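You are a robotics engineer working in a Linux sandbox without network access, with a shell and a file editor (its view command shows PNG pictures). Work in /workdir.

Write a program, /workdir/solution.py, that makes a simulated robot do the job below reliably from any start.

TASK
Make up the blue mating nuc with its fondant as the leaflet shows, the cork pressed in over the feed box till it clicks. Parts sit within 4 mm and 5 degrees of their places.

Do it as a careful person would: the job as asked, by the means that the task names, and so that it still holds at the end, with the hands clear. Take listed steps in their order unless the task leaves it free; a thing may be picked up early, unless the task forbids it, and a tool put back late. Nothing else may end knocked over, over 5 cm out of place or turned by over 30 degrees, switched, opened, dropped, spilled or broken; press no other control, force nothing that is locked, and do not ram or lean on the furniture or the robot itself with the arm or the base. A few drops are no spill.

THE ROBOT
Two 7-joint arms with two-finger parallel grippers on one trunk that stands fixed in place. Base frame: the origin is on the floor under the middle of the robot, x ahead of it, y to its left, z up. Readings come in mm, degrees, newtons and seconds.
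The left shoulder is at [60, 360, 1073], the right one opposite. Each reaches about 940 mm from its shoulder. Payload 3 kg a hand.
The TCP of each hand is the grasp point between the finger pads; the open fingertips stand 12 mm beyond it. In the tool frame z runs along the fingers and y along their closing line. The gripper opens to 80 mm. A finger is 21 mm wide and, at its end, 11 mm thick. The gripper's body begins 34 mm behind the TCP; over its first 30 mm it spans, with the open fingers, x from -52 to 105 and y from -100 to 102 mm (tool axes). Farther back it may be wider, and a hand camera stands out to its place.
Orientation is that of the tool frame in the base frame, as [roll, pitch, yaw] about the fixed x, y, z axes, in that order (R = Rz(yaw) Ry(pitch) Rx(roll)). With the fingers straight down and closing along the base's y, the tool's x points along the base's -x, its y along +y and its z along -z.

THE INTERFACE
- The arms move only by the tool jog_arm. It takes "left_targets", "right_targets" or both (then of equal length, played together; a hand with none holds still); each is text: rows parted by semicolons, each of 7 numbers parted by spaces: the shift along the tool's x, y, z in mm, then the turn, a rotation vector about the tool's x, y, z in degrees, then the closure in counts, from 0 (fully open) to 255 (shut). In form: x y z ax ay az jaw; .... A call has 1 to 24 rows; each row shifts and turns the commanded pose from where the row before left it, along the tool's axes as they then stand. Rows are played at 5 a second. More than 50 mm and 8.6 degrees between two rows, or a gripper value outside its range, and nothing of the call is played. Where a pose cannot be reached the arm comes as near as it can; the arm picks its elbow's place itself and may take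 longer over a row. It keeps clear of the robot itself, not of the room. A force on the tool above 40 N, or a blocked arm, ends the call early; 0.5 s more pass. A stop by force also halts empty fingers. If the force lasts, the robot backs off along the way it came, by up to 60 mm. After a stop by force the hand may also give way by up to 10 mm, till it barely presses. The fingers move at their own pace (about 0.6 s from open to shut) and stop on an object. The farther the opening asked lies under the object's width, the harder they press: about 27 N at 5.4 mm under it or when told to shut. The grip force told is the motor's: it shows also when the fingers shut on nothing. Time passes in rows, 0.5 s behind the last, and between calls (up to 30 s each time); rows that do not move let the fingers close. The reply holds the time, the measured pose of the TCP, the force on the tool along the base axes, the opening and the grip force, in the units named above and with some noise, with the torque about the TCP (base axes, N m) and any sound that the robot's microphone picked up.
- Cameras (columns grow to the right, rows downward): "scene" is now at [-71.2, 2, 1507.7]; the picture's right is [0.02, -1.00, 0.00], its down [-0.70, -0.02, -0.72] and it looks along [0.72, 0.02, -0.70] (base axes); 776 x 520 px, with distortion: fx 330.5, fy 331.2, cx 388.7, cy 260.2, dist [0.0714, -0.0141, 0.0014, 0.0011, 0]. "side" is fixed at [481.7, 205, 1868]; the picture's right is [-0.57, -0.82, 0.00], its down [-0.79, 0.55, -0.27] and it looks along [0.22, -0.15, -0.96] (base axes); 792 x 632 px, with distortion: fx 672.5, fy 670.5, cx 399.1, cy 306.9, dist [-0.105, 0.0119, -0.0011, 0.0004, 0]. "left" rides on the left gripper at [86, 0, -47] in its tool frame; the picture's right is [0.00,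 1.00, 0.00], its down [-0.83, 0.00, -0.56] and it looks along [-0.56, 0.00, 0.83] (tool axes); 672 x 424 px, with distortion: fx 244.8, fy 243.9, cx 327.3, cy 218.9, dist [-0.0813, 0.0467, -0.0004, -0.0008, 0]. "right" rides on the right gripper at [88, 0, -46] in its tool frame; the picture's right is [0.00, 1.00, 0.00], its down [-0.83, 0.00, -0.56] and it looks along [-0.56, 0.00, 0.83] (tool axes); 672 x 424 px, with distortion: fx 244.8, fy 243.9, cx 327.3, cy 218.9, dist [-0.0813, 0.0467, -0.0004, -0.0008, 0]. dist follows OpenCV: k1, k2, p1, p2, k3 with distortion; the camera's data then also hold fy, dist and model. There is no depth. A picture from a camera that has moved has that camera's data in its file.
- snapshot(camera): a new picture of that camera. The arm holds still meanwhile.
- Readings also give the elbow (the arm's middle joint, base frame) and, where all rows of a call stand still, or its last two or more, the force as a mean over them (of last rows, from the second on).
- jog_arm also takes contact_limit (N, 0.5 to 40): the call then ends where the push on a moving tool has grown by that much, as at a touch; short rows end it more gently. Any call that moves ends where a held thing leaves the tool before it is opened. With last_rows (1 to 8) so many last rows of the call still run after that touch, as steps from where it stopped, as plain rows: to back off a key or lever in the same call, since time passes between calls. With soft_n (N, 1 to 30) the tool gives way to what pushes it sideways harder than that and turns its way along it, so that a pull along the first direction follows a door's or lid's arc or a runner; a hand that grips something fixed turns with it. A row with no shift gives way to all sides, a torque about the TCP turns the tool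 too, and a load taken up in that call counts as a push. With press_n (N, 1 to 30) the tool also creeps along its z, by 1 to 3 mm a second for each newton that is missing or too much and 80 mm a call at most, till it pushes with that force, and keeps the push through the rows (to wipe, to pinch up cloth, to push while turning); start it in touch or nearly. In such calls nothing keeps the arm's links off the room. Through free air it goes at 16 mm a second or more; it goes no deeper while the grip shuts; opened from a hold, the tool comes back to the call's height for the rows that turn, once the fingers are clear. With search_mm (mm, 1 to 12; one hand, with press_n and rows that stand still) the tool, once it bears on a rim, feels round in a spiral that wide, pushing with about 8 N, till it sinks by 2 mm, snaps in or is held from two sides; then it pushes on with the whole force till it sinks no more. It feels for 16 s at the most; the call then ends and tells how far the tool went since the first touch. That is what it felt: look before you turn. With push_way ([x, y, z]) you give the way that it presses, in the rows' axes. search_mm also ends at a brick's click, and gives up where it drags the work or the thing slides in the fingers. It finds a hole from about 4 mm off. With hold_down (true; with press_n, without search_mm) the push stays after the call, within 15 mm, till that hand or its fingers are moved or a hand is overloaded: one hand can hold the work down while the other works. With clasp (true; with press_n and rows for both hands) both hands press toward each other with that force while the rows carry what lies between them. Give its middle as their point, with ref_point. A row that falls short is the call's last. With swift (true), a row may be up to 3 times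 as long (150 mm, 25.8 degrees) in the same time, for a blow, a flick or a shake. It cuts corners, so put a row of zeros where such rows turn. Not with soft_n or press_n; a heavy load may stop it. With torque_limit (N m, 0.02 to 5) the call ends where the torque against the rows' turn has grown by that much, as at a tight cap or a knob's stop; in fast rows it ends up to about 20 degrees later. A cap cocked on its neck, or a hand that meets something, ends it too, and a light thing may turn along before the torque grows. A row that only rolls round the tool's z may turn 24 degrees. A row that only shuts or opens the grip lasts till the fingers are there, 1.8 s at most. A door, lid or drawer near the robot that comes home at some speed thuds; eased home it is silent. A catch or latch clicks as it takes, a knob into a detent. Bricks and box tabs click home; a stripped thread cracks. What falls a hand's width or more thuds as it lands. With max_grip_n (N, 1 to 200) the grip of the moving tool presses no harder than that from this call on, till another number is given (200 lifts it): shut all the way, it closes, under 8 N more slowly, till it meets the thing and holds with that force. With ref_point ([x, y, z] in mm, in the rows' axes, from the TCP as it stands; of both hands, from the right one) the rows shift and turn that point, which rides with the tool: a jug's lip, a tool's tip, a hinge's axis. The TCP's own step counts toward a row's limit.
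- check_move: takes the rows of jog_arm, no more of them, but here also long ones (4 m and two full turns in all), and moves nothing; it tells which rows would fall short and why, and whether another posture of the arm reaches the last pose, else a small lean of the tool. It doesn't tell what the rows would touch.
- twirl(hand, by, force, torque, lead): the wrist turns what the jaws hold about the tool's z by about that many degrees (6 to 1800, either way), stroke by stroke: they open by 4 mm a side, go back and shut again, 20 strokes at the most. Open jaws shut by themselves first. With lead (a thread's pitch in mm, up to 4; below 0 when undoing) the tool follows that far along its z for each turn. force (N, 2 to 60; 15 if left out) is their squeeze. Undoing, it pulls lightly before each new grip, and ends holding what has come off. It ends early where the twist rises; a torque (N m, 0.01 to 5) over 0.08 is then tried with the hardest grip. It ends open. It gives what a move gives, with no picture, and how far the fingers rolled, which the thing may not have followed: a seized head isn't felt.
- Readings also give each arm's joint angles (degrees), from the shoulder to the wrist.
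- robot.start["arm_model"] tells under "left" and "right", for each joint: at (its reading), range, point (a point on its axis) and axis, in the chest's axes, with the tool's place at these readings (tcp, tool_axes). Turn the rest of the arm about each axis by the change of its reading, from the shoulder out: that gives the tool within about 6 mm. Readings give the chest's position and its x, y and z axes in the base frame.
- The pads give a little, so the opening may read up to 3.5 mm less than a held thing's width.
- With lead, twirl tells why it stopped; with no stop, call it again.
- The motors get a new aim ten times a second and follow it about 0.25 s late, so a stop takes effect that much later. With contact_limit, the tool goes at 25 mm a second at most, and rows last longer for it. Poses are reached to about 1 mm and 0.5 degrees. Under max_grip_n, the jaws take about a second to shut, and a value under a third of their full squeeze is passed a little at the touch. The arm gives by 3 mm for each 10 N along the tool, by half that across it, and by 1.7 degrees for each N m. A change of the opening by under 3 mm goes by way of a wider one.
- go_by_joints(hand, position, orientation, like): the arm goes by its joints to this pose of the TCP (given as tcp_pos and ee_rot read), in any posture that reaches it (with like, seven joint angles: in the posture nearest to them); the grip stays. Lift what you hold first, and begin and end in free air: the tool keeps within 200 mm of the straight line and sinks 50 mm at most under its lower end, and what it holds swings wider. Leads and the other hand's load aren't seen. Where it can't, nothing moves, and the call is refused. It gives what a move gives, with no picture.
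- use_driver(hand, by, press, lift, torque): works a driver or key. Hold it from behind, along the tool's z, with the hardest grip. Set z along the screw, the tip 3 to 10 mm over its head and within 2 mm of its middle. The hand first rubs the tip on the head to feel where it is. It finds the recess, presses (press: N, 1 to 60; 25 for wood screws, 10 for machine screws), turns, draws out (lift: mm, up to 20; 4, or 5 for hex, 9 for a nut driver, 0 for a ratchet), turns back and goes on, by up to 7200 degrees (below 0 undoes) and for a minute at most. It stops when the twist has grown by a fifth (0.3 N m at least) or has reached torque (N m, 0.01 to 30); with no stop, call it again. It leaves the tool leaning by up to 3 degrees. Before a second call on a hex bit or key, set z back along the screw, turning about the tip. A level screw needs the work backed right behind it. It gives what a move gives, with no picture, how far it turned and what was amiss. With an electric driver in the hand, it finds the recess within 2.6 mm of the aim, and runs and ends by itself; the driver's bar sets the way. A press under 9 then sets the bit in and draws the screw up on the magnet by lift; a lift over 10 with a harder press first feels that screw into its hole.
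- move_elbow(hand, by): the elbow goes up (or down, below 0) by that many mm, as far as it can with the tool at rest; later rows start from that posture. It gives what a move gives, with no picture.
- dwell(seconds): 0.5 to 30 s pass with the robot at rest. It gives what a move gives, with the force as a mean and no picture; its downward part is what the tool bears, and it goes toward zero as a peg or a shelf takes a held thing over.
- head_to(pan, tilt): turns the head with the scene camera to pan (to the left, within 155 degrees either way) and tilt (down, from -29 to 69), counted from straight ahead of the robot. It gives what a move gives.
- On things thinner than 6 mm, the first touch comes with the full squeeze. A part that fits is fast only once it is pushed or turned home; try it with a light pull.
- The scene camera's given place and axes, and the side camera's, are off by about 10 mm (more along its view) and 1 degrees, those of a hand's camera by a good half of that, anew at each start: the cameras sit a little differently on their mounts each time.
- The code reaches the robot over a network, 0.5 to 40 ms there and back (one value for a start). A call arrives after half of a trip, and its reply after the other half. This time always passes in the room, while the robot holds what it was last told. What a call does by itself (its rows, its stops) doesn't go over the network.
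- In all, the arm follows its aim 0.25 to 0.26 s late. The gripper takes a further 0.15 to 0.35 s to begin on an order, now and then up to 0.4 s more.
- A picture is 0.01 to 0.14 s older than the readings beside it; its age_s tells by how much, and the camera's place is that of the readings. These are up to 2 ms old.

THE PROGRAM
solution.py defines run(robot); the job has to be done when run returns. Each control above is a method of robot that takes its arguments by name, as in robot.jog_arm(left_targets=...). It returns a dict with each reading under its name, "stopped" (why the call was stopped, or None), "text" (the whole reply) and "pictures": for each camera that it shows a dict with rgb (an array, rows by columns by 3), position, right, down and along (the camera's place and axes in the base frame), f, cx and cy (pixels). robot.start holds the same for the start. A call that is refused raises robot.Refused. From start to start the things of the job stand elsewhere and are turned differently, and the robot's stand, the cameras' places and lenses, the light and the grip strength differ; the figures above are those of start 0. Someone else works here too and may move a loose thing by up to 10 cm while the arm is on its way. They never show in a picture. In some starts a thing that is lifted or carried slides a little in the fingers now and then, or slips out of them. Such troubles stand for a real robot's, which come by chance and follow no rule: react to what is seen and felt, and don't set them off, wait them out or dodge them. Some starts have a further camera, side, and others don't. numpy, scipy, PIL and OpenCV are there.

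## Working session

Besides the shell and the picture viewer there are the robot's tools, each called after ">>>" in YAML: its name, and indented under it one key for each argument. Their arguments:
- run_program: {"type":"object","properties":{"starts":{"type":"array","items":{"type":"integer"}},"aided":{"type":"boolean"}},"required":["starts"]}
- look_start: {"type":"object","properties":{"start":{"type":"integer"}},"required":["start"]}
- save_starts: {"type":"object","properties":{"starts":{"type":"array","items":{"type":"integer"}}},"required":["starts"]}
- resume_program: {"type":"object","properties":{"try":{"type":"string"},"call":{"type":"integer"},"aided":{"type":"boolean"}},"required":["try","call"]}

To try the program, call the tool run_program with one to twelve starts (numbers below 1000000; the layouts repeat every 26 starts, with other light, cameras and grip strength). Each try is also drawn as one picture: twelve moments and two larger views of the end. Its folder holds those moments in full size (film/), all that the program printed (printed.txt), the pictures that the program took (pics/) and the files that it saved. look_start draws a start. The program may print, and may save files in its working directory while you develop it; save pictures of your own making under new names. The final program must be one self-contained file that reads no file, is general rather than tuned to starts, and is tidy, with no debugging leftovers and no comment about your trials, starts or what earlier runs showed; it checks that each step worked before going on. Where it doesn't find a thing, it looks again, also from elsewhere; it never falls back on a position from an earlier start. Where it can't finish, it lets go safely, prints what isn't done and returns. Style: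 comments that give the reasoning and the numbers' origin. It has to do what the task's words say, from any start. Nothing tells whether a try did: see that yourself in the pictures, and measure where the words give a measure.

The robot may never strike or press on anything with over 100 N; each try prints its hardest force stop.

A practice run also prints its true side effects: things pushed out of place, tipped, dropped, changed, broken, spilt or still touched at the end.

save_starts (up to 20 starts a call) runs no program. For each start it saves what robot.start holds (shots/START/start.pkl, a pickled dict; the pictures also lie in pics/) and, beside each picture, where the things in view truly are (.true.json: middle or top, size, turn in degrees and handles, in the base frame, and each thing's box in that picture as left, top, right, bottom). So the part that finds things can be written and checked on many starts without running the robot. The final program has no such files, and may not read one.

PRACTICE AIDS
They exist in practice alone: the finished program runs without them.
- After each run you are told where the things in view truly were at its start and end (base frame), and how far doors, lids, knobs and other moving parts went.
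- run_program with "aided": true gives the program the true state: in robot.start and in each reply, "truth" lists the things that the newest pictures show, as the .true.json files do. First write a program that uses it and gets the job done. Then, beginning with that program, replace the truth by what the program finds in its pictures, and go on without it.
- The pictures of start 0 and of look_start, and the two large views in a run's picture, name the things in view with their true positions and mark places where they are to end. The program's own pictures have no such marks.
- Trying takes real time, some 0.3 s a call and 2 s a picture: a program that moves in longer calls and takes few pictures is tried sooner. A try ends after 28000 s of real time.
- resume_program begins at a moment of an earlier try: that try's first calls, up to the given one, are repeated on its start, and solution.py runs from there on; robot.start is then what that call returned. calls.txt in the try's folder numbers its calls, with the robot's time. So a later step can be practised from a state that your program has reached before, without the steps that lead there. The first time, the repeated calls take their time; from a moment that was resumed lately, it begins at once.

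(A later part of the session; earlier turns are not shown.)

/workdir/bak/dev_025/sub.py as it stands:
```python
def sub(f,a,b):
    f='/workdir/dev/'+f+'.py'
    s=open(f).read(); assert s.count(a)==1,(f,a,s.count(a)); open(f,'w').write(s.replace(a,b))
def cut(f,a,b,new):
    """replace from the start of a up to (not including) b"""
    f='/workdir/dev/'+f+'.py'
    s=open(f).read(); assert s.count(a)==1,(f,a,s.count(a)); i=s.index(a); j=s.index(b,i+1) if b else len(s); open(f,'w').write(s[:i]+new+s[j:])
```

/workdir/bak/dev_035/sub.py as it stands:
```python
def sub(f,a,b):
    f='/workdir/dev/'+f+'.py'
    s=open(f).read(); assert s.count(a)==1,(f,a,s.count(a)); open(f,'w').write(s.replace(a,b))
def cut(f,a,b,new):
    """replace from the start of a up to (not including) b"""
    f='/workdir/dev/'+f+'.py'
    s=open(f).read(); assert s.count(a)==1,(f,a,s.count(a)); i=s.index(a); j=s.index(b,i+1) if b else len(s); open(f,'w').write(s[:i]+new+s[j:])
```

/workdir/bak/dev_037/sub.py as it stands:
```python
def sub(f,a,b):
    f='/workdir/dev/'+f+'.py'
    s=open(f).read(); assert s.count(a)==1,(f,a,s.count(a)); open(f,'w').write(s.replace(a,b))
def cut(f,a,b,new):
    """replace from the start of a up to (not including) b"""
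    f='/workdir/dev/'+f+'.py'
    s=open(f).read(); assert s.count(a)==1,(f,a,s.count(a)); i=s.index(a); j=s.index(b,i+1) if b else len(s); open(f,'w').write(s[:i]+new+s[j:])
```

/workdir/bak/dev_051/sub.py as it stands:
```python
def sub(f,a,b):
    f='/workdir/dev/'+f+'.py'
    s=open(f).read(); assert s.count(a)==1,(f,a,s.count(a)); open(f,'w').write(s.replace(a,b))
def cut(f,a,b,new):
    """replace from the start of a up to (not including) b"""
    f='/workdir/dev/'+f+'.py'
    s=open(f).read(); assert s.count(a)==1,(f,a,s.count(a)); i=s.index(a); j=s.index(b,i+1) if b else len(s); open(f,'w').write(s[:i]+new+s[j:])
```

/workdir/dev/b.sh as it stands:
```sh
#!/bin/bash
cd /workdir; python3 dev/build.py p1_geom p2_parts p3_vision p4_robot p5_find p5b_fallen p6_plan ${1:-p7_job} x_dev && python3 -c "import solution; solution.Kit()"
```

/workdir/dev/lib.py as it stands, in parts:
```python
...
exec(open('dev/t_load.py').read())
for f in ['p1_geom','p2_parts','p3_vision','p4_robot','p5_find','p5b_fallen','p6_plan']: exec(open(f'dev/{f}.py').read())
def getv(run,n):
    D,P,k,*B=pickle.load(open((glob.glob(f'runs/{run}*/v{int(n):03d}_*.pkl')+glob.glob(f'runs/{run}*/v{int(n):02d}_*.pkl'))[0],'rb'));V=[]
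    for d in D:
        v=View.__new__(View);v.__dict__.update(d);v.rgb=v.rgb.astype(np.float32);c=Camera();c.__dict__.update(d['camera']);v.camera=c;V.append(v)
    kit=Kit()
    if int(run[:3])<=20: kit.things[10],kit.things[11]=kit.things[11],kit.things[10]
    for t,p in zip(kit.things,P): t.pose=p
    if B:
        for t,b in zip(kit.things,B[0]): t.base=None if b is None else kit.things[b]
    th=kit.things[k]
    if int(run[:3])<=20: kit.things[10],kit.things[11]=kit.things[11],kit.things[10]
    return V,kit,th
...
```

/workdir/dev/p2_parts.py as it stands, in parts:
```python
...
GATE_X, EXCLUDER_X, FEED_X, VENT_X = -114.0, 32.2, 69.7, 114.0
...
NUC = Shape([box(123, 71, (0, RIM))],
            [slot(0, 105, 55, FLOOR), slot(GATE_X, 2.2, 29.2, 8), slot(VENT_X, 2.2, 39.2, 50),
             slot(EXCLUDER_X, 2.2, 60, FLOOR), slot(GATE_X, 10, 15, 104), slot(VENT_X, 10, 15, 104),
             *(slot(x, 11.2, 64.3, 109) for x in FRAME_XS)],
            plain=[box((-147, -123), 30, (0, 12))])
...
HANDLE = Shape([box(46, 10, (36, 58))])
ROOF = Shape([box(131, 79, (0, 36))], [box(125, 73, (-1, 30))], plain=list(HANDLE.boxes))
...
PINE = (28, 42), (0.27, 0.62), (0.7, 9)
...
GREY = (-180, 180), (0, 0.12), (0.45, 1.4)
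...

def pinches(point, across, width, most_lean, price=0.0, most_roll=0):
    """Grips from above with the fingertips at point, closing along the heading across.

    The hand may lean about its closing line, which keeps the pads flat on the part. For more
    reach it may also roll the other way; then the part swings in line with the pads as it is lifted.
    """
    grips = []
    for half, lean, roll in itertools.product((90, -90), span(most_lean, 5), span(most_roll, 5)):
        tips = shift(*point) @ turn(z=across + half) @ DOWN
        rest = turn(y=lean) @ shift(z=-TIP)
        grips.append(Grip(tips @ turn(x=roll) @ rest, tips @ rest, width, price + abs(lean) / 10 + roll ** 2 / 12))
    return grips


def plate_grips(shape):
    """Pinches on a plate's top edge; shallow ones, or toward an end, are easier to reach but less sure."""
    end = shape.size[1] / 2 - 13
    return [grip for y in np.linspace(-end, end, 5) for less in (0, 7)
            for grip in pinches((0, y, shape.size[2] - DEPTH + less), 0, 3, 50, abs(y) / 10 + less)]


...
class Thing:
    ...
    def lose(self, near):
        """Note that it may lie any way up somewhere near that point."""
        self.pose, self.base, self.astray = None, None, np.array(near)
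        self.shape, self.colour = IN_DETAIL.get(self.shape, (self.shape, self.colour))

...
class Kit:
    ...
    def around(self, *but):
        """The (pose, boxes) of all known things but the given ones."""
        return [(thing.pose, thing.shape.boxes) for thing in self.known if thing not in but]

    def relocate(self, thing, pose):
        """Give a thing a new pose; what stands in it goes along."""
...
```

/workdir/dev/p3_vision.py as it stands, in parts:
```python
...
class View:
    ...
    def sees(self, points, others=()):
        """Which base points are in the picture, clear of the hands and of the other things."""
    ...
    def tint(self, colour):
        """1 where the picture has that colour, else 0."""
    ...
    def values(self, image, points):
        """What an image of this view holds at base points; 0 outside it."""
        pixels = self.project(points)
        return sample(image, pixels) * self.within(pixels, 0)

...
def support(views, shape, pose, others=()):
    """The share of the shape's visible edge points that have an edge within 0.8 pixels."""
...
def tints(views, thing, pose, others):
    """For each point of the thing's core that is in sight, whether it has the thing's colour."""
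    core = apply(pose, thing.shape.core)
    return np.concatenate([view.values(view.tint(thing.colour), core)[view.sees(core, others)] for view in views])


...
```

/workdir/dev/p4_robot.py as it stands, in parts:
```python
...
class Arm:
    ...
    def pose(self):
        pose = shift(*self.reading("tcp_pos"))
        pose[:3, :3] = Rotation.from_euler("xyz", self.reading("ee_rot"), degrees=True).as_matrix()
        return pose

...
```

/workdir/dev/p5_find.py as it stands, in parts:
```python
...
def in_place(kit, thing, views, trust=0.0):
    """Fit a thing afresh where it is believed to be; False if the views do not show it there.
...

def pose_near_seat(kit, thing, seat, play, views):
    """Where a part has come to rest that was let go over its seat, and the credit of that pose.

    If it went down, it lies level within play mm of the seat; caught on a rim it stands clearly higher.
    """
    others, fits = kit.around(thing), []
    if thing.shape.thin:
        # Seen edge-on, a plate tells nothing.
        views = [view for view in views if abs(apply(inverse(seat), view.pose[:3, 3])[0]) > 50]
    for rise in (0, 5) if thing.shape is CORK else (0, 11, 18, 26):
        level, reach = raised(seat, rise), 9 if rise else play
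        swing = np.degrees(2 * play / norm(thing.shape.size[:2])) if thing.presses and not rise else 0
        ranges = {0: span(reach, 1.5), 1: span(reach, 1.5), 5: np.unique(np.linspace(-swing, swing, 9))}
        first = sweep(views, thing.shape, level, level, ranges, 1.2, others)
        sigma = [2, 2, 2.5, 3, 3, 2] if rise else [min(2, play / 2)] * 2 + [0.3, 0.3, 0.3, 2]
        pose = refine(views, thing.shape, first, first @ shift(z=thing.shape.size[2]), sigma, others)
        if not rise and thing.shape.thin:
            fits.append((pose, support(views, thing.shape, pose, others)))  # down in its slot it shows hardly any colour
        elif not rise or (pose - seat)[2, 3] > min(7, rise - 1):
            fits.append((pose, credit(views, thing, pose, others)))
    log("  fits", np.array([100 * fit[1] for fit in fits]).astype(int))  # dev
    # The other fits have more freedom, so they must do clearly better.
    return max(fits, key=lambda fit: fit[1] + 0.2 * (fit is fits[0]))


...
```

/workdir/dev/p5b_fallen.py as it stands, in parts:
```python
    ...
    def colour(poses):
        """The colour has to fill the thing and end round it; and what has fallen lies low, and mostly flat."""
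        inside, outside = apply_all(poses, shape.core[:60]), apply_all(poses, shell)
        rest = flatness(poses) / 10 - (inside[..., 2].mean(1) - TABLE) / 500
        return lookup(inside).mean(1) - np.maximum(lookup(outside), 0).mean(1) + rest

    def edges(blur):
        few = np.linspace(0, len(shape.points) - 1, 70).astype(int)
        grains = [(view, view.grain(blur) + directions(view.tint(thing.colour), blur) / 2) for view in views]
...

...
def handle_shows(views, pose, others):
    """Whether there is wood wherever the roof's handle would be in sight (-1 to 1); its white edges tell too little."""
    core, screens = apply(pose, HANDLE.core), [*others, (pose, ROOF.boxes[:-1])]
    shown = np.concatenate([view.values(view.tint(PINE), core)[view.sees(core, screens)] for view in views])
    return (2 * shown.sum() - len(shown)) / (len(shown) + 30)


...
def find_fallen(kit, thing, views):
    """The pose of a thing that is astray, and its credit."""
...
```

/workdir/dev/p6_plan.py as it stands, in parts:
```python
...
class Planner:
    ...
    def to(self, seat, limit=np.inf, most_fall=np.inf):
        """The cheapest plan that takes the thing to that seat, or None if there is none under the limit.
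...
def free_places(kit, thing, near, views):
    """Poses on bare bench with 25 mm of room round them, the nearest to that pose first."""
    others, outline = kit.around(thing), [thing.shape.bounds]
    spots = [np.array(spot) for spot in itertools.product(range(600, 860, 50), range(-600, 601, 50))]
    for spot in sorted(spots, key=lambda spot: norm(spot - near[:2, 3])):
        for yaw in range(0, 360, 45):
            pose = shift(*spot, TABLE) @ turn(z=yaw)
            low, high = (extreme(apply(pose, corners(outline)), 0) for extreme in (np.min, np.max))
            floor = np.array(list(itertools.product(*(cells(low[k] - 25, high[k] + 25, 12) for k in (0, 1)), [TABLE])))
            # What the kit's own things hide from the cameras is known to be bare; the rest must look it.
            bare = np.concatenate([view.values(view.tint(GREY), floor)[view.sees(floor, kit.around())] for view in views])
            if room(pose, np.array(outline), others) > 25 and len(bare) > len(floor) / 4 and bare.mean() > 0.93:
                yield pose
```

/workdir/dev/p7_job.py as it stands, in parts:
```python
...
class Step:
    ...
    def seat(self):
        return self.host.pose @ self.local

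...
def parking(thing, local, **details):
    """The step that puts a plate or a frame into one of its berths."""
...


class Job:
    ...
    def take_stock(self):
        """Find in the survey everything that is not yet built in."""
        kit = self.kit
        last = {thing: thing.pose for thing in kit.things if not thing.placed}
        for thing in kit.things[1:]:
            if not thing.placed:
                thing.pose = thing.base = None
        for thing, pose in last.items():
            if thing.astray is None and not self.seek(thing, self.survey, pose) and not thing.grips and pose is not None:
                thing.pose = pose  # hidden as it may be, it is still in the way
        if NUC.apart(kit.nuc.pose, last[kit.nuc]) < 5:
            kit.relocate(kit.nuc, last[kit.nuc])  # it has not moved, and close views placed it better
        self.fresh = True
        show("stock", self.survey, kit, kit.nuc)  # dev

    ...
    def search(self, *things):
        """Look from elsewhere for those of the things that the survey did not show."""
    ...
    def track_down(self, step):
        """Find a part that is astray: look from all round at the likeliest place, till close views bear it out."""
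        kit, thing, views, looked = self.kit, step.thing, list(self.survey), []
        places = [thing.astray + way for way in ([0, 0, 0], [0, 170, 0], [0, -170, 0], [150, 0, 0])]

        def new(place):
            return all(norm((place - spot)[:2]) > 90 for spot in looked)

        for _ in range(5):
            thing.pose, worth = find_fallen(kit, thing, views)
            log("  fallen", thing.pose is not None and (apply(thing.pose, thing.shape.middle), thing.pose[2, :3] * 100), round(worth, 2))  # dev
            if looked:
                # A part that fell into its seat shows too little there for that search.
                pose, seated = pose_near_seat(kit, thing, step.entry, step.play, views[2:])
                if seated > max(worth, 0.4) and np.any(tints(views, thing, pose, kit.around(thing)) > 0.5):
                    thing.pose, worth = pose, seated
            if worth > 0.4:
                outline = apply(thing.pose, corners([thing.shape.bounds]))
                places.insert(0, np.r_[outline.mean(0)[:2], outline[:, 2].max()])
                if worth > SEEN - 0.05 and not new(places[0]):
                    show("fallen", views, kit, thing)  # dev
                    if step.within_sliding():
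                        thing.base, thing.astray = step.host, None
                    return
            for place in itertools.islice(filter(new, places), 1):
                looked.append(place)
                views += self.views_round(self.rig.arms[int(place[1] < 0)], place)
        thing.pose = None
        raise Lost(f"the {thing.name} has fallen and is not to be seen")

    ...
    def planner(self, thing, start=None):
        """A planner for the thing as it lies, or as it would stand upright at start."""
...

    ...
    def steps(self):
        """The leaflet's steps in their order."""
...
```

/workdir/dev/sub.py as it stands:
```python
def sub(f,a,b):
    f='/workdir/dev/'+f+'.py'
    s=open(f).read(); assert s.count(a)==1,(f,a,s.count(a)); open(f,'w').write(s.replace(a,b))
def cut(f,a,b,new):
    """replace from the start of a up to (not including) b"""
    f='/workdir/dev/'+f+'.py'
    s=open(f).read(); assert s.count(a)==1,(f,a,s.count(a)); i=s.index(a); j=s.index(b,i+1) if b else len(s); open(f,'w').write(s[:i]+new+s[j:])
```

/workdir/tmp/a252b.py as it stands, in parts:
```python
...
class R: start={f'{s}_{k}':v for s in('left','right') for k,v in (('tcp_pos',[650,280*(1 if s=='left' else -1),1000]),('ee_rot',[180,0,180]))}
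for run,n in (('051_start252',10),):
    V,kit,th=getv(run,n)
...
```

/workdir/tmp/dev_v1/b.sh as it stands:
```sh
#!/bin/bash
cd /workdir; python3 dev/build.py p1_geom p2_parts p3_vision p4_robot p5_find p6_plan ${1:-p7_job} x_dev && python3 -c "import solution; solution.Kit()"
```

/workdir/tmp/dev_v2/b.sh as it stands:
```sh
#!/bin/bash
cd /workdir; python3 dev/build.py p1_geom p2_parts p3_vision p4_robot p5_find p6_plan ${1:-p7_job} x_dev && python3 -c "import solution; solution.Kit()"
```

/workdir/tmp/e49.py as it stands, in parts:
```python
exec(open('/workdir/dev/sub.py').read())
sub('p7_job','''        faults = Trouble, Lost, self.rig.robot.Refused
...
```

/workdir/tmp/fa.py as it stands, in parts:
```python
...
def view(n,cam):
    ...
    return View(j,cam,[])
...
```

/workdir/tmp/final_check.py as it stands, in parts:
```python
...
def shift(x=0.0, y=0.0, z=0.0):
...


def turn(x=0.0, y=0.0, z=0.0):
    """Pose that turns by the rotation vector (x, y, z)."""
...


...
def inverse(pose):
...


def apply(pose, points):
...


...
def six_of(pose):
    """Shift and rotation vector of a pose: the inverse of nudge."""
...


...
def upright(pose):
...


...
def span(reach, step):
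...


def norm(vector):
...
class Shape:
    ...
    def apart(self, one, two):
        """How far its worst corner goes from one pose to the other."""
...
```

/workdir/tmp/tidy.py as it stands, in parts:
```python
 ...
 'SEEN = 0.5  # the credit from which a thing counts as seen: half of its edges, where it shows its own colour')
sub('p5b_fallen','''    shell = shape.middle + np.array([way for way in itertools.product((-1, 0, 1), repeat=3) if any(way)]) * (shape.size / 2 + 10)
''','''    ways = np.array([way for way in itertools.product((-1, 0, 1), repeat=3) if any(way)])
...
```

```bash
cd /workdir; export OMP_NUM_THREADS=1; cat > tmp/e52.py <<'E'
exec(open('/workdir/dev/sub.py').read())
sub('p2_parts','def pinches(point, across, width, most_lean, price=0.0, most_roll=0):','def pinches(point, across, width, most_lean, price=0.0, most_roll=0, lean_step=5):')
sub('p2_parts','span(most_lean, 5), span(most_roll, 5)','span(most_lean, lean_step), span(most_roll, 5)')
sub('p2_parts','''    """Pinches on a plate's top edge; shallow ones, or toward an end, are easier to reach but less sure."""
''','''    """Pinches on a plate's top edge; shallow ones, or toward an end, are easier to reach but less sure.

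    Behind the nuc, only a few degrees of lean lie between being out of reach and touching it, hence the fine steps.
    """
''')
sub('p2_parts','abs(y) / 10 + less)]','abs(y) / 10 + less, lean_step=2)]')
E
python3 tmp/e52.py
cat > tmp/t_mc.py <<'E'
import sys,re
exec(open('dev/lib.py').read())
exec(open('dev/p7_job.py').read())
runs={}
for p in sorted(glob.glob('runs/0[345]*/v001_stock.pkl')):
    d=p.split('/')[1]; runs[int(d.split('start')[1])%26]=d
class R: start={f'{s}_{k}':v for s in('left','right') for k,v in (('tcp_pos',[650,280*(1 if s=='left' else -1),1000]),('ee_rot',[180,0,180]))}
rng=np.random.default_rng(0)
for L in range(int(sys.argv[1]),26,2):
    V,kit,th=getv(runs[L],1)
    base=[(t.pose,t.base) for t in kit.things]; res={}; t0=time.time()
    for trial in range(5):
        for t,(p,b) in zip(kit.things,base): t.pose,t.base=p,b
        for t in kit.things:
            if t.base is None and t.pose is not None: kit.relocate(t,t.pose@shift(*rng.normal(0,1.5,2))@turn(z=rng.normal(0,.4)))
        job=Job(R); job.kit=kit
        for step in job.steps():
            t=step.thing
            if t.placed or t.pose is None: continue
            if t in kit.lids: t.pose,t.base=step.seat,step.host; continue
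            plan=job.planner(t).to(step.entry,60); tag=''
            if not plan and t is kit.vent:
                far=max(kit.excluder.berths,key=lambda b:norm((kit.block.pose@b-kit.vent.pose)[:3,3]))
                pk=parking(kit.excluder,far); tag='f' if job.planner(kit.excluder).to(pk.entry,60) else 'X'
                kit.excluder.pose=pk.seat@turn(y=rng.choice([-3,3]))
                plan=job.planner(t).to(step.entry,60)
            res.setdefault(t.name,[]).append((tag,round(plan.price) if plan else 999))
            t.pose,t.base=step.seat,step.host
    print(L,round(time.time()-t0),'s',{k:' '.join(f'{a}{b}' for a,b in v) for k,v in res.items() if max(b for a,b in v)>14},flush=True)
E
(timeout 550 python3 tmp/t_mc.py 0 > tmp/mc0.txt 2>&1 &) ; timeout 550 python3 tmp/t_mc.py 1 > tmp/mc1.txt 2>&1; sleep 15; cat tmp/mc0.txt tmp/mc1.txt | sort -n | cut -c1-250
```

```text
0 60 s {'vent screen': 'f8 f7 f999 f999 f999'}
1 51 s {'vent screen': 'f10 f10 f999 f999 f999'}
2 45 s {'vent screen': 'f11 f999 f11 f11 f11'}
3 37 s {'vent screen': 'f6 f999 f6 f6 f6'}
4 48 s {'vent screen': 'f999 f7 f7 f999 f999'}
5 54 s {'vent screen': 'f999 f8 f8 f999 f999'}
6 49 s {'vent screen': 'f3 f3 f999 f999 f999'}
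7 41 s {'vent screen': 'f9 f9 f999 f999 f999'}
8 46 s {'vent screen': 'f999 f999 f4 f999 f999', 'fondant block': '0 18 0 19 0 33 0 19 0 18'}
9 51 s {'vent screen': 'f999 f999 f8 f999 f999'}
10 44 s {'vent screen': 'f999 f17 f999 f999 f16'}
11 43 s {'vent screen': 'f999 f2 f999 f999 f2'}
12 38 s {'vent screen': 'f5 f5 f999 f5 f999'}
13 44 s {'vent screen': 'f10 f11 f999 f13 f999'}
14 42 s {'vent screen': 'f2 f3 f999 f999 f999'}
15 35 s {'vent screen': 'f9 f10 f999 f999 f999'}
16 38 s {'vent screen': 'f999 f999 f9 f999 f999'}
17 35 s {'vent screen': 'f999 f999 f10 f999 f999'}
18 33 s {'vent screen': 'f15 f999 f999 f999 f14'}
19 36 s {'vent screen': 'f6 f999 f999 f999 f6'}
20 39 s {'vent screen': 'f12 f999 f999 f12 f999'}
21 38 s {'vent screen': 'f10 f999 f999 f10 f999'}
22 37 s {'vent screen': 'f999 f999 f4 f999 f4'}
23 44 s {'vent screen': 'f999 f999 f3 f999 f3'}
```

```bash
cd /workdir; export OMP_NUM_THREADS=1; cat > tmp/t_notch.py <<'E'
exec(open('dev/lib.py').read())
def share(V,kit,th,pose):
    top=th.shape.size[2]
    pts=apply(pose,np.array(list(itertools.product([0],span(10,2.5),top-np.arange(3,12,2)))))
    s=np.concatenate([v.values(v.tint(th.colour),pts)[v.sees(pts,kit.around(th))] for v in V if abs(apply(inverse(pose),v.pose[:3,3])[0])>50]+[[]])
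    t=tints(V,th,pose,kit.around(th))
    return len(s),round(s.mean(),2) if len(s) else None,len(t),round(t.mean(),2) if len(t) else None
out={}
for d in sorted(glob.glob('runs/051*')+glob.glob('runs/046*')):
    run=d.split('/')[1]
    for f in sorted(glob.glob(d+'/v0[0-2]*_done.pkl'))[:5]:
        n=int(f.split('/')[-1][1:4]); V,kit,th=getv(run,n)
        if th.shape.thin and th.placed: out.setdefault(th.name,[]).append(share(V,kit,th,th.pose))
for k,v in out.items(): print(k,' '.join(str(x).replace(' ','').replace('np.float64','').replace('np.float32','') for x in v))
print('empty')
for n in (21,22):
    V,kit,th=getv('051_start252',n); print(n,share(V,kit,kit.vent,kit.nuc.pose@shift(VENT_X,0,50)))
E
python3 tmp/t_notch.py
```

```text
entrance gate (45,(0.96),41,(0.56)) (45,(1.0),39,(0.59)) (45,(1.0),60,(0.76)) (45,(1.0),66,(0.67)) (45,(0.96),54,(0.71)) (45,(1.0),71,(0.72)) (45,(1.0),70,(0.85)) (45,(0.97),52,(0.61)) (45,(1.0),21,(0.34)) (45,(1.0),64,(0.88)) (45,(0.97),53,(0.77)) (45,(0.98),42,(0.97)) (45,(0.97),61,(0.81)) (45,(1.0),40,(0.72)) (45,(1.0),63,(0.38)) (45,(1.0),59,(0.46)) (45,(1.0),39,(0.88)) (45,(1.0),63,(0.62)) (45,(0.92),23,(0.14)) (45,(1.0),55,(0.95)) (45,(1.0),56,(0.97)) (45,(1.0),59,(0.88)) (45,(0.99),21,(0.24)) (45,(1.0),58,(0.69))
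vent screen (45,(1.0),18,(0.97)) (45,(1.0),80,(0.95)) (45,(0.98),63,(0.35)) (45,(0.95),52,(0.62)) (45,(0.75),16,(0.75)) (45,(0.95),53,(0.09)) (45,(0.98),92,(0.81)) (45,(0.93),96,(0.61)) (45,(0.95),62,(0.11)) (45,(0.89),89,(0.13)) (45,(0.98),56,(0.12)) (45,(1.0),88,(0.29)) (45,(0.71),88,(0.45)) (45,(1.0),94,(0.99)) (45,(0.97),49,(0.14)) (45,(0.93),78,(0.33)) (45,(1.0),92,(0.09)) (45,(0.94),83,(0.92)) (45,(0.93),78,(0.43)) (45,(1.0),95,(0.33)) (45,(0.87),93,(0.79)) (45,(1.0),80,(0.7)) (45,(0.0),186,(0.12)) (45,(1.0),98,(0.97))
queen excluder (45,(1.0),120,(0.23)) (45,(1.0),121,(0.41)) (45,(1.0),140,(0.77)) (45,(1.0),134,(0.78)) (45,(0.79),133,(0.5)) (45,(1.0),180,(0.79)) (45,(1.0),134,(0.27)) (45,(0.81),128,(0.75)) (45,(1.0),180,(0.81)) (45,(1.0),180,(0.91)) (45,(1.0),125,(0.79)) (45,(0.91),127,(0.19)) (45,(1.0),180,(0.82)) (45,(1.0),129,(0.7)) (45,(1.0),134,(0.84)) (45,(1.0),178,(0.74)) (45,(1.0),127,(0.86)) (45,(1.0),134,(0.88)) (45,(1.0),180,(0.58)) (45,(1.0),133,(0.79)) (45,(1.0),133,(0.83)) (45,(1.0),134,(0.84)) (45,(1.0),132,(0.73))
empty
21 (250, np.float64(0.01), 225, np.float32(0.1))
22 (45, np.float64(0.0), 191, np.float32(0.05))
```

```bash
cd /workdir; export OMP_NUM_THREADS=1; cat > tmp/e53.py <<'E'
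exec(open('/workdir/dev/sub.py').read())
sub('p5_find','''def pose_near_seat(kit, thing, seat, play, views):
''','''def top_shows(views, thing, pose, others):
    """Whether a plate's colour fills the middle of its top 12 mm, which the nuc's finger notches leave bare."""
    patch = apply(pose, np.array(list(itertools.product([0], span(10, 2.5), thing.shape.size[2] - np.arange(3, 12, 2)))))
    shown = [value for view in views for value in view.values(view.tint(thing.colour), patch)[view.sees(patch, others)]]
    return sum(shown) > 0.3 * len(shown)


def pose_near_seat(kit, thing, seat, play, views):
''')
sub('p5_find','''            fits.append((pose, support(views, thing.shape, pose, others)))  # down in its slot it shows hardly any colour
''','''            # Down in its slot a plate shows little colour, while the empty slot has much the same edges.
            fits.append((pose, support(views, thing.shape, pose, others) * top_shows(views, thing, pose, others)))
''')
sub('p7_job','''        if NUC.apart(kit.nuc.pose, last[kit.nuc]) < 5:
            kit.relocate(kit.nuc, last[kit.nuc])  # it has not moved, and close views placed it better
''','''        if NUC.apart(kit.nuc.pose, last[kit.nuc]) < 3:
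            kit.relocate(kit.nuc, last[kit.nuc])  # that is within the survey's error, and close views placed it better
''')
sub('p7_job','''        for _ in range(5):
            thing.pose, worth = find_fallen(kit, thing, views)
''','''        for _ in range(5):
            at_seat = looked and norm((looked[-1] - step.seat[:3, 3])[:2]) < 150
            if at_seat:
                thing.pose = None
                in_place(kit, kit.nuc, views[-3:], 4 if thing in kit.lids else 1)  # what falls on it may shift it
            thing.pose, worth = find_fallen(kit, thing, views)
''')
sub('p7_job','''            if looked:
                # A part that fell into its seat shows too little there for that search.
                pose, seated = pose_near_seat(kit, thing, step.entry, step.play, views[2:])
''','''            if at_seat:
                # A part that fell into its seat shows too little there for that search.
                pose, seated = pose_near_seat(kit, thing, step.entry, step.play, views[2:])
''')
E
python3 tmp/e53.py; sed -n '/def track_down/,/raise Lost/p' dev/p7_job.py
sed -i 's/pk.seat@turn(y=rng.choice(\[-3,3\]))/pk.seat@turn(y=np.sign(far[0,3])*rng.uniform(1.5,3.5))/; s/if t in kit.lids: /if t not in (kit.gate,kit.vent,kit.excluder): /' tmp/t_mc.py
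(timeout 550 python3 tmp/t_mc.py 0 > tmp/mc0.txt 2>&1 &) ; timeout 550 python3 tmp/t_mc.py 1 > tmp/mc1.txt 2>&1; sleep 15; cat tmp/mc0.txt tmp/mc1.txt | sort -n | cut -c1-250
```

```text
    def track_down(self, step):
        """Find a part that is astray: look from all round at the likeliest place, till close views bear it out."""
        kit, thing, views, looked = self.kit, step.thing, list(self.survey), []
        places = [thing.astray + way for way in ([0, 0, 0], [0, 170, 0], [0, -170, 0], [150, 0, 0])]

        def new(place):
            return all(norm((place - spot)[:2]) > 90 for spot in looked)

        for _ in range(5):
            at_seat = looked and norm((looked[-1] - step.seat[:3, 3])[:2]) < 150
            if at_seat:
                thing.pose = None
                in_place(kit, kit.nuc, views[-3:], 4 if thing in kit.lids else 1)  # what falls on it may shift it
            thing.pose, worth = find_fallen(kit, thing, views)
            log("  fallen", thing.pose is not None and (apply(thing.pose, thing.shape.middle), thing.pose[2, :3] * 100), round(worth, 2))  # dev
            if at_seat:
                # A part that fell into its seat shows too little there for that search.
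                pose, seated = pose_near_seat(kit, thing, step.entry, step.play, views[2:])
                if seated > max(worth, 0.4) and np.any(tints(views, thing, pose, kit.around(thing)) > 0.5):
                    thing.pose, worth = pose, seated
            if worth > 0.4:
                outline = apply(thing.pose, corners([thing.shape.bounds]))
                places.insert(0, np.r_[outline.mean(0)[:2], outline[:, 2].max()])
                if worth > SEEN - 0.05 and not new(places[0]):
                    show("fallen", views, kit, thing)  # dev
                    if step.within_sliding():
                        thing.base, thing.astray = step.host, None
                    return
            for place in itertools.islice(filter(new, places), 1):
                looked.append(place)
                views += self.views_round(self.rig.arms[int(place[1] < 0)], place)
        thing.pose = None
        raise Lost(f"the {thing.name} has fallen and is not to be seen")
0 25 s {}
1 28 s {}
2 24 s {}
3 18 s {}
4 24 s {}
5 31 s {}
6 23 s {}
7 25 s {}
8 20 s {}
9 22 s {}
10 17 s {'vent screen': 'f16 f16 f17 f17 f16'}
11 21 s {}
12 19 s {}
13 23 s {}
14 26 s {}
15 20 s {}
16 26 s {}
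17 26 s {}
18 19 s {'vent screen': 'f13 f19 f15 f16 f19'}
19 23 s {}
20 19 s {}
21 22 s {}
22 15 s {}
23 21 s {}
24 16 s {}
25 20 s {}
```

```bash
cd /workdir; export OMP_NUM_THREADS=1; cat > tmp/e54.py <<'E'
exec(open('/workdir/dev/sub.py').read())
sub('p7_job','''                in_place(kit, kit.nuc, views[-3:], 4 if thing in kit.lids else 1)  # what falls on it may shift it
''','''                in_place(kit, step.host, views[-3:], 4 if thing in kit.lids else 1)  # what falls on it may shift it
''')
sub('p7_job','''                if seated > max(worth, 0.4) and np.any(tints(views, thing, pose, kit.around(thing)) > 0.5):
''','''                if seated > max(worth, 0.4):
''')
E
python3 tmp/e54.py; grep -n "tints" dev/p*.py
cat > tmp/t_notch2.py <<'E'
exec(open('dev/lib.py').read())
for f in sorted(glob.glob('runs/0[345]*/v0*_fallen.pkl')):
    run=f.split('/')[1]; n=int(f.split('/')[-1][1:4])
    V,kit,th=getv(run,n)
    if kit.cover.placed or th in kit.lids: continue
    V=V[2:]
    for t in (kit.gate,kit.vent,kit.excluder):
        if t.placed and min(norm((v.pose-t.pose)[:2,3]) for v in V)<120:
            W=[v for v in V if abs(apply(inverse(t.pose),v.pose[:3,3])[0])>50]
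            patch=apply(t.pose,np.array(list(itertools.product([0],span(10,2.5),t.shape.size[2]-np.arange(3,12,2)))))
            sh=[x for v in W for x in v.values(v.tint(t.colour),patch)[v.sees(patch,kit.around(t))]]
            print(run,n,t.name,len(W),len(sh),round(float(np.mean(sh)),2) if sh else None,round(pose_near_seat(kit,t,upright(t.pose),1.5,V)[1],2))
E
python3 tmp/t_notch2.py | head -40
cat > tmp/t_249.py <<'E'
exec(open('dev/lib.py').read())
V,kit,th=getv('051_start249',50)
th.pose=None; print(six_of(kit.nuc.pose)); print(in_place(kit,kit.nuc,V[-3:],1),six_of(kit.nuc.pose))
th.lose([645,164,880])
p,w=find_fallen(kit,th,V); print(six_of(p),w)
seat=kit.nuc.pose@shift(-87,0,25); p,w=pose_near_seat(kit,th,seat,1.5,V[2:]); print(six_of(inverse(seat)@p),w)
V,kit,th=getv('051_start252',22); seat=kit.nuc.pose@shift(VENT_X,0,50); p,w=pose_near_seat(kit,kit.vent,seat,1.5,V); print(w)
E
python3 tmp/t_249.py
```

```text
dev/p3_vision.py:259:def tints(views, thing, pose, others):
dev/p3_vision.py:267:    shown = tints(views, thing, pose, others)
[647.    78.67 740.     0.     0.   -88.57]
True [647.05  74.   740.     0.     0.   -88.55]
[644.15 159.82 765.45  -0.61   0.95  91.37] 0.8505106778087279
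[ 0.46 -0.71 -0.44  0.02 -0.34  0.  ] 0.8637820512820513
0.0Traceback (most recent call last):
  File "/workdir/tmp/t_notch2.py", line 12, in <module>
    print(run,n,t.name,len(W),len(sh),round(float(np.mean(sh)),2) if sh else None,round(pose_near_seat(kit,t,upright(t.pose),1.5,V)[1],2))
                                                                                        ~~~~~~~~~~~~~~^^^^^^^^^^^^^^^^^^^^^^^^^^^^^
  File "<string>", line 139, in pose_near_seat
  File "<string>", line 214, in refine
  File "<string>", line 188, in solve
  File "<string>", line 211, in misses
ValueError: need at least one array to concatenate
```

```bash
cd /workdir; export OMP_NUM_THREADS=1; cat > tmp/e55.py <<'E'
exec(open('/workdir/dev/sub.py').read())
sub('p5_find','''        # Seen edge-on, a plate tells nothing.
        views = [view for view in views if abs(apply(inverse(seat), view.pose[:3, 3])[0]) > 50]
''','''        # Seen edge-on, a plate tells next to nothing.
        views = [view for view in views if abs(apply(inverse(seat), view.pose[:3, 3])[0]) > 50] or views
''')
sub('p3_vision','''def tints(views, thing, pose, others):
    """For each point of the thing's core that is in sight, whether it has the thing's colour."""
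    core = apply(pose, thing.shape.core)
    return np.concatenate([view.values(view.tint(thing.colour), core)[view.sees(core, others)] for view in views])
''','''def tints(views, colour, points, others):
    """For each base point and each view that has it in sight, whether it has that colour."""
    return np.concatenate([view.values(view.tint(colour), points)[view.sees(points, others)] for view in views])
''')
sub('p3_vision','shown = tints(views, thing, pose, others)','shown = tints(views, thing.colour, apply(pose, thing.shape.core), others)')
sub('p5_find','''    patch = apply(pose, np.array(list(itertools.product([0], span(10, 2.5), thing.shape.size[2] - np.arange(3, 12, 2)))))
    shown = [value for view in views for value in view.values(view.tint(thing.colour), patch)[view.sees(patch, others)]]
    return sum(shown) > 0.3 * len(shown)
''','''    patch = np.array(list(itertools.product([0], span(10, 2.5), thing.shape.size[2] - np.arange(3, 12, 2))))
    shown = tints(views, thing.colour, apply(pose, patch), others)
    return shown.sum() > 0.3 * len(shown)
''')
sub('p5b_fallen','''    core, screens = apply(pose, HANDLE.core), [*others, (pose, ROOF.boxes[:-1])]
    shown = np.concatenate([view.values(view.tint(PINE), core)[view.sees(core, screens)] for view in views])
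''','''    shown = tints(views, PINE, apply(pose, HANDLE.core), [*others, (pose, ROOF.boxes[:-1])])
''')
sub('p6_plan','''            bare = np.concatenate([view.values(view.tint(GREY), floor)[view.sees(floor, kit.around())] for view in views])
''','''            bare = tints(views, GREY, floor, kit.around())
''')
E
python3 tmp/e55.py; sed -i "s/runs\/0\[345\]\*\/v0\*_fallen/runs\/0[2345]*\/v0*_fallen/" tmp/t_notch2.py; timeout 500 python3 tmp/t_notch2.py | head -50
```

```text
051_start249 50 entrance gate 0 0 None 0.53
051_start249 50 queen excluder 3 126 0.28 0.0
051_start249 52 entrance gate 0 0 None 0.46
051_start249 52 queen excluder 3 118 0.26 0.28
051_start249 56 entrance gate 0 0 None 0.53
051_start249 56 queen excluder 3 120 0.26 0.23
051_start249 58 entrance gate 0 0 None 0.5
051_start249 58 queen excluder 3 126 0.26 0.29
051_start249 60 entrance gate 0 0 None 0.47
051_start249 60 queen excluder 3 126 0.3 0.3
051_start249 62 entrance gate 0 0 None 0.48
051_start249 62 queen excluder 3 126 0.29 0.32
051_start249 64 entrance gate 0 0 None 0.47
051_start249 64 queen excluder 3 126 0.24 0.26
051_start249 66 entrance gate 0 0 None 0.42
051_start249 66 queen excluder 3 126 0.28 0.28
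051_start249 68 entrance gate 0 0 None 0.45
051_start249 68 queen excluder 3 119 0.27 0.24
051_start252 21 entrance gate 4 180 0.99 0.91
```

```bash
cd /workdir; python3 - <<'E'
exec(open('/workdir/dev/sub.py').read())
sub('p5_find','return shown.sum() > 0.3 * len(shown)','return shown.sum() > 0.2 * len(shown)  # the excluder has slits, and the slots lie in shade')
sub('p5_find',"Whether a plate's colour fills the middle of its top 12 mm","Whether a plate's colour shows in the middle of its top 12 mm")
E
bash dev/b.sh; python3 dev/final.py tmp/f.py; python3 tmp/unused.py tmp/f.py
```

```text
2182 lines; longest 128
[]
```

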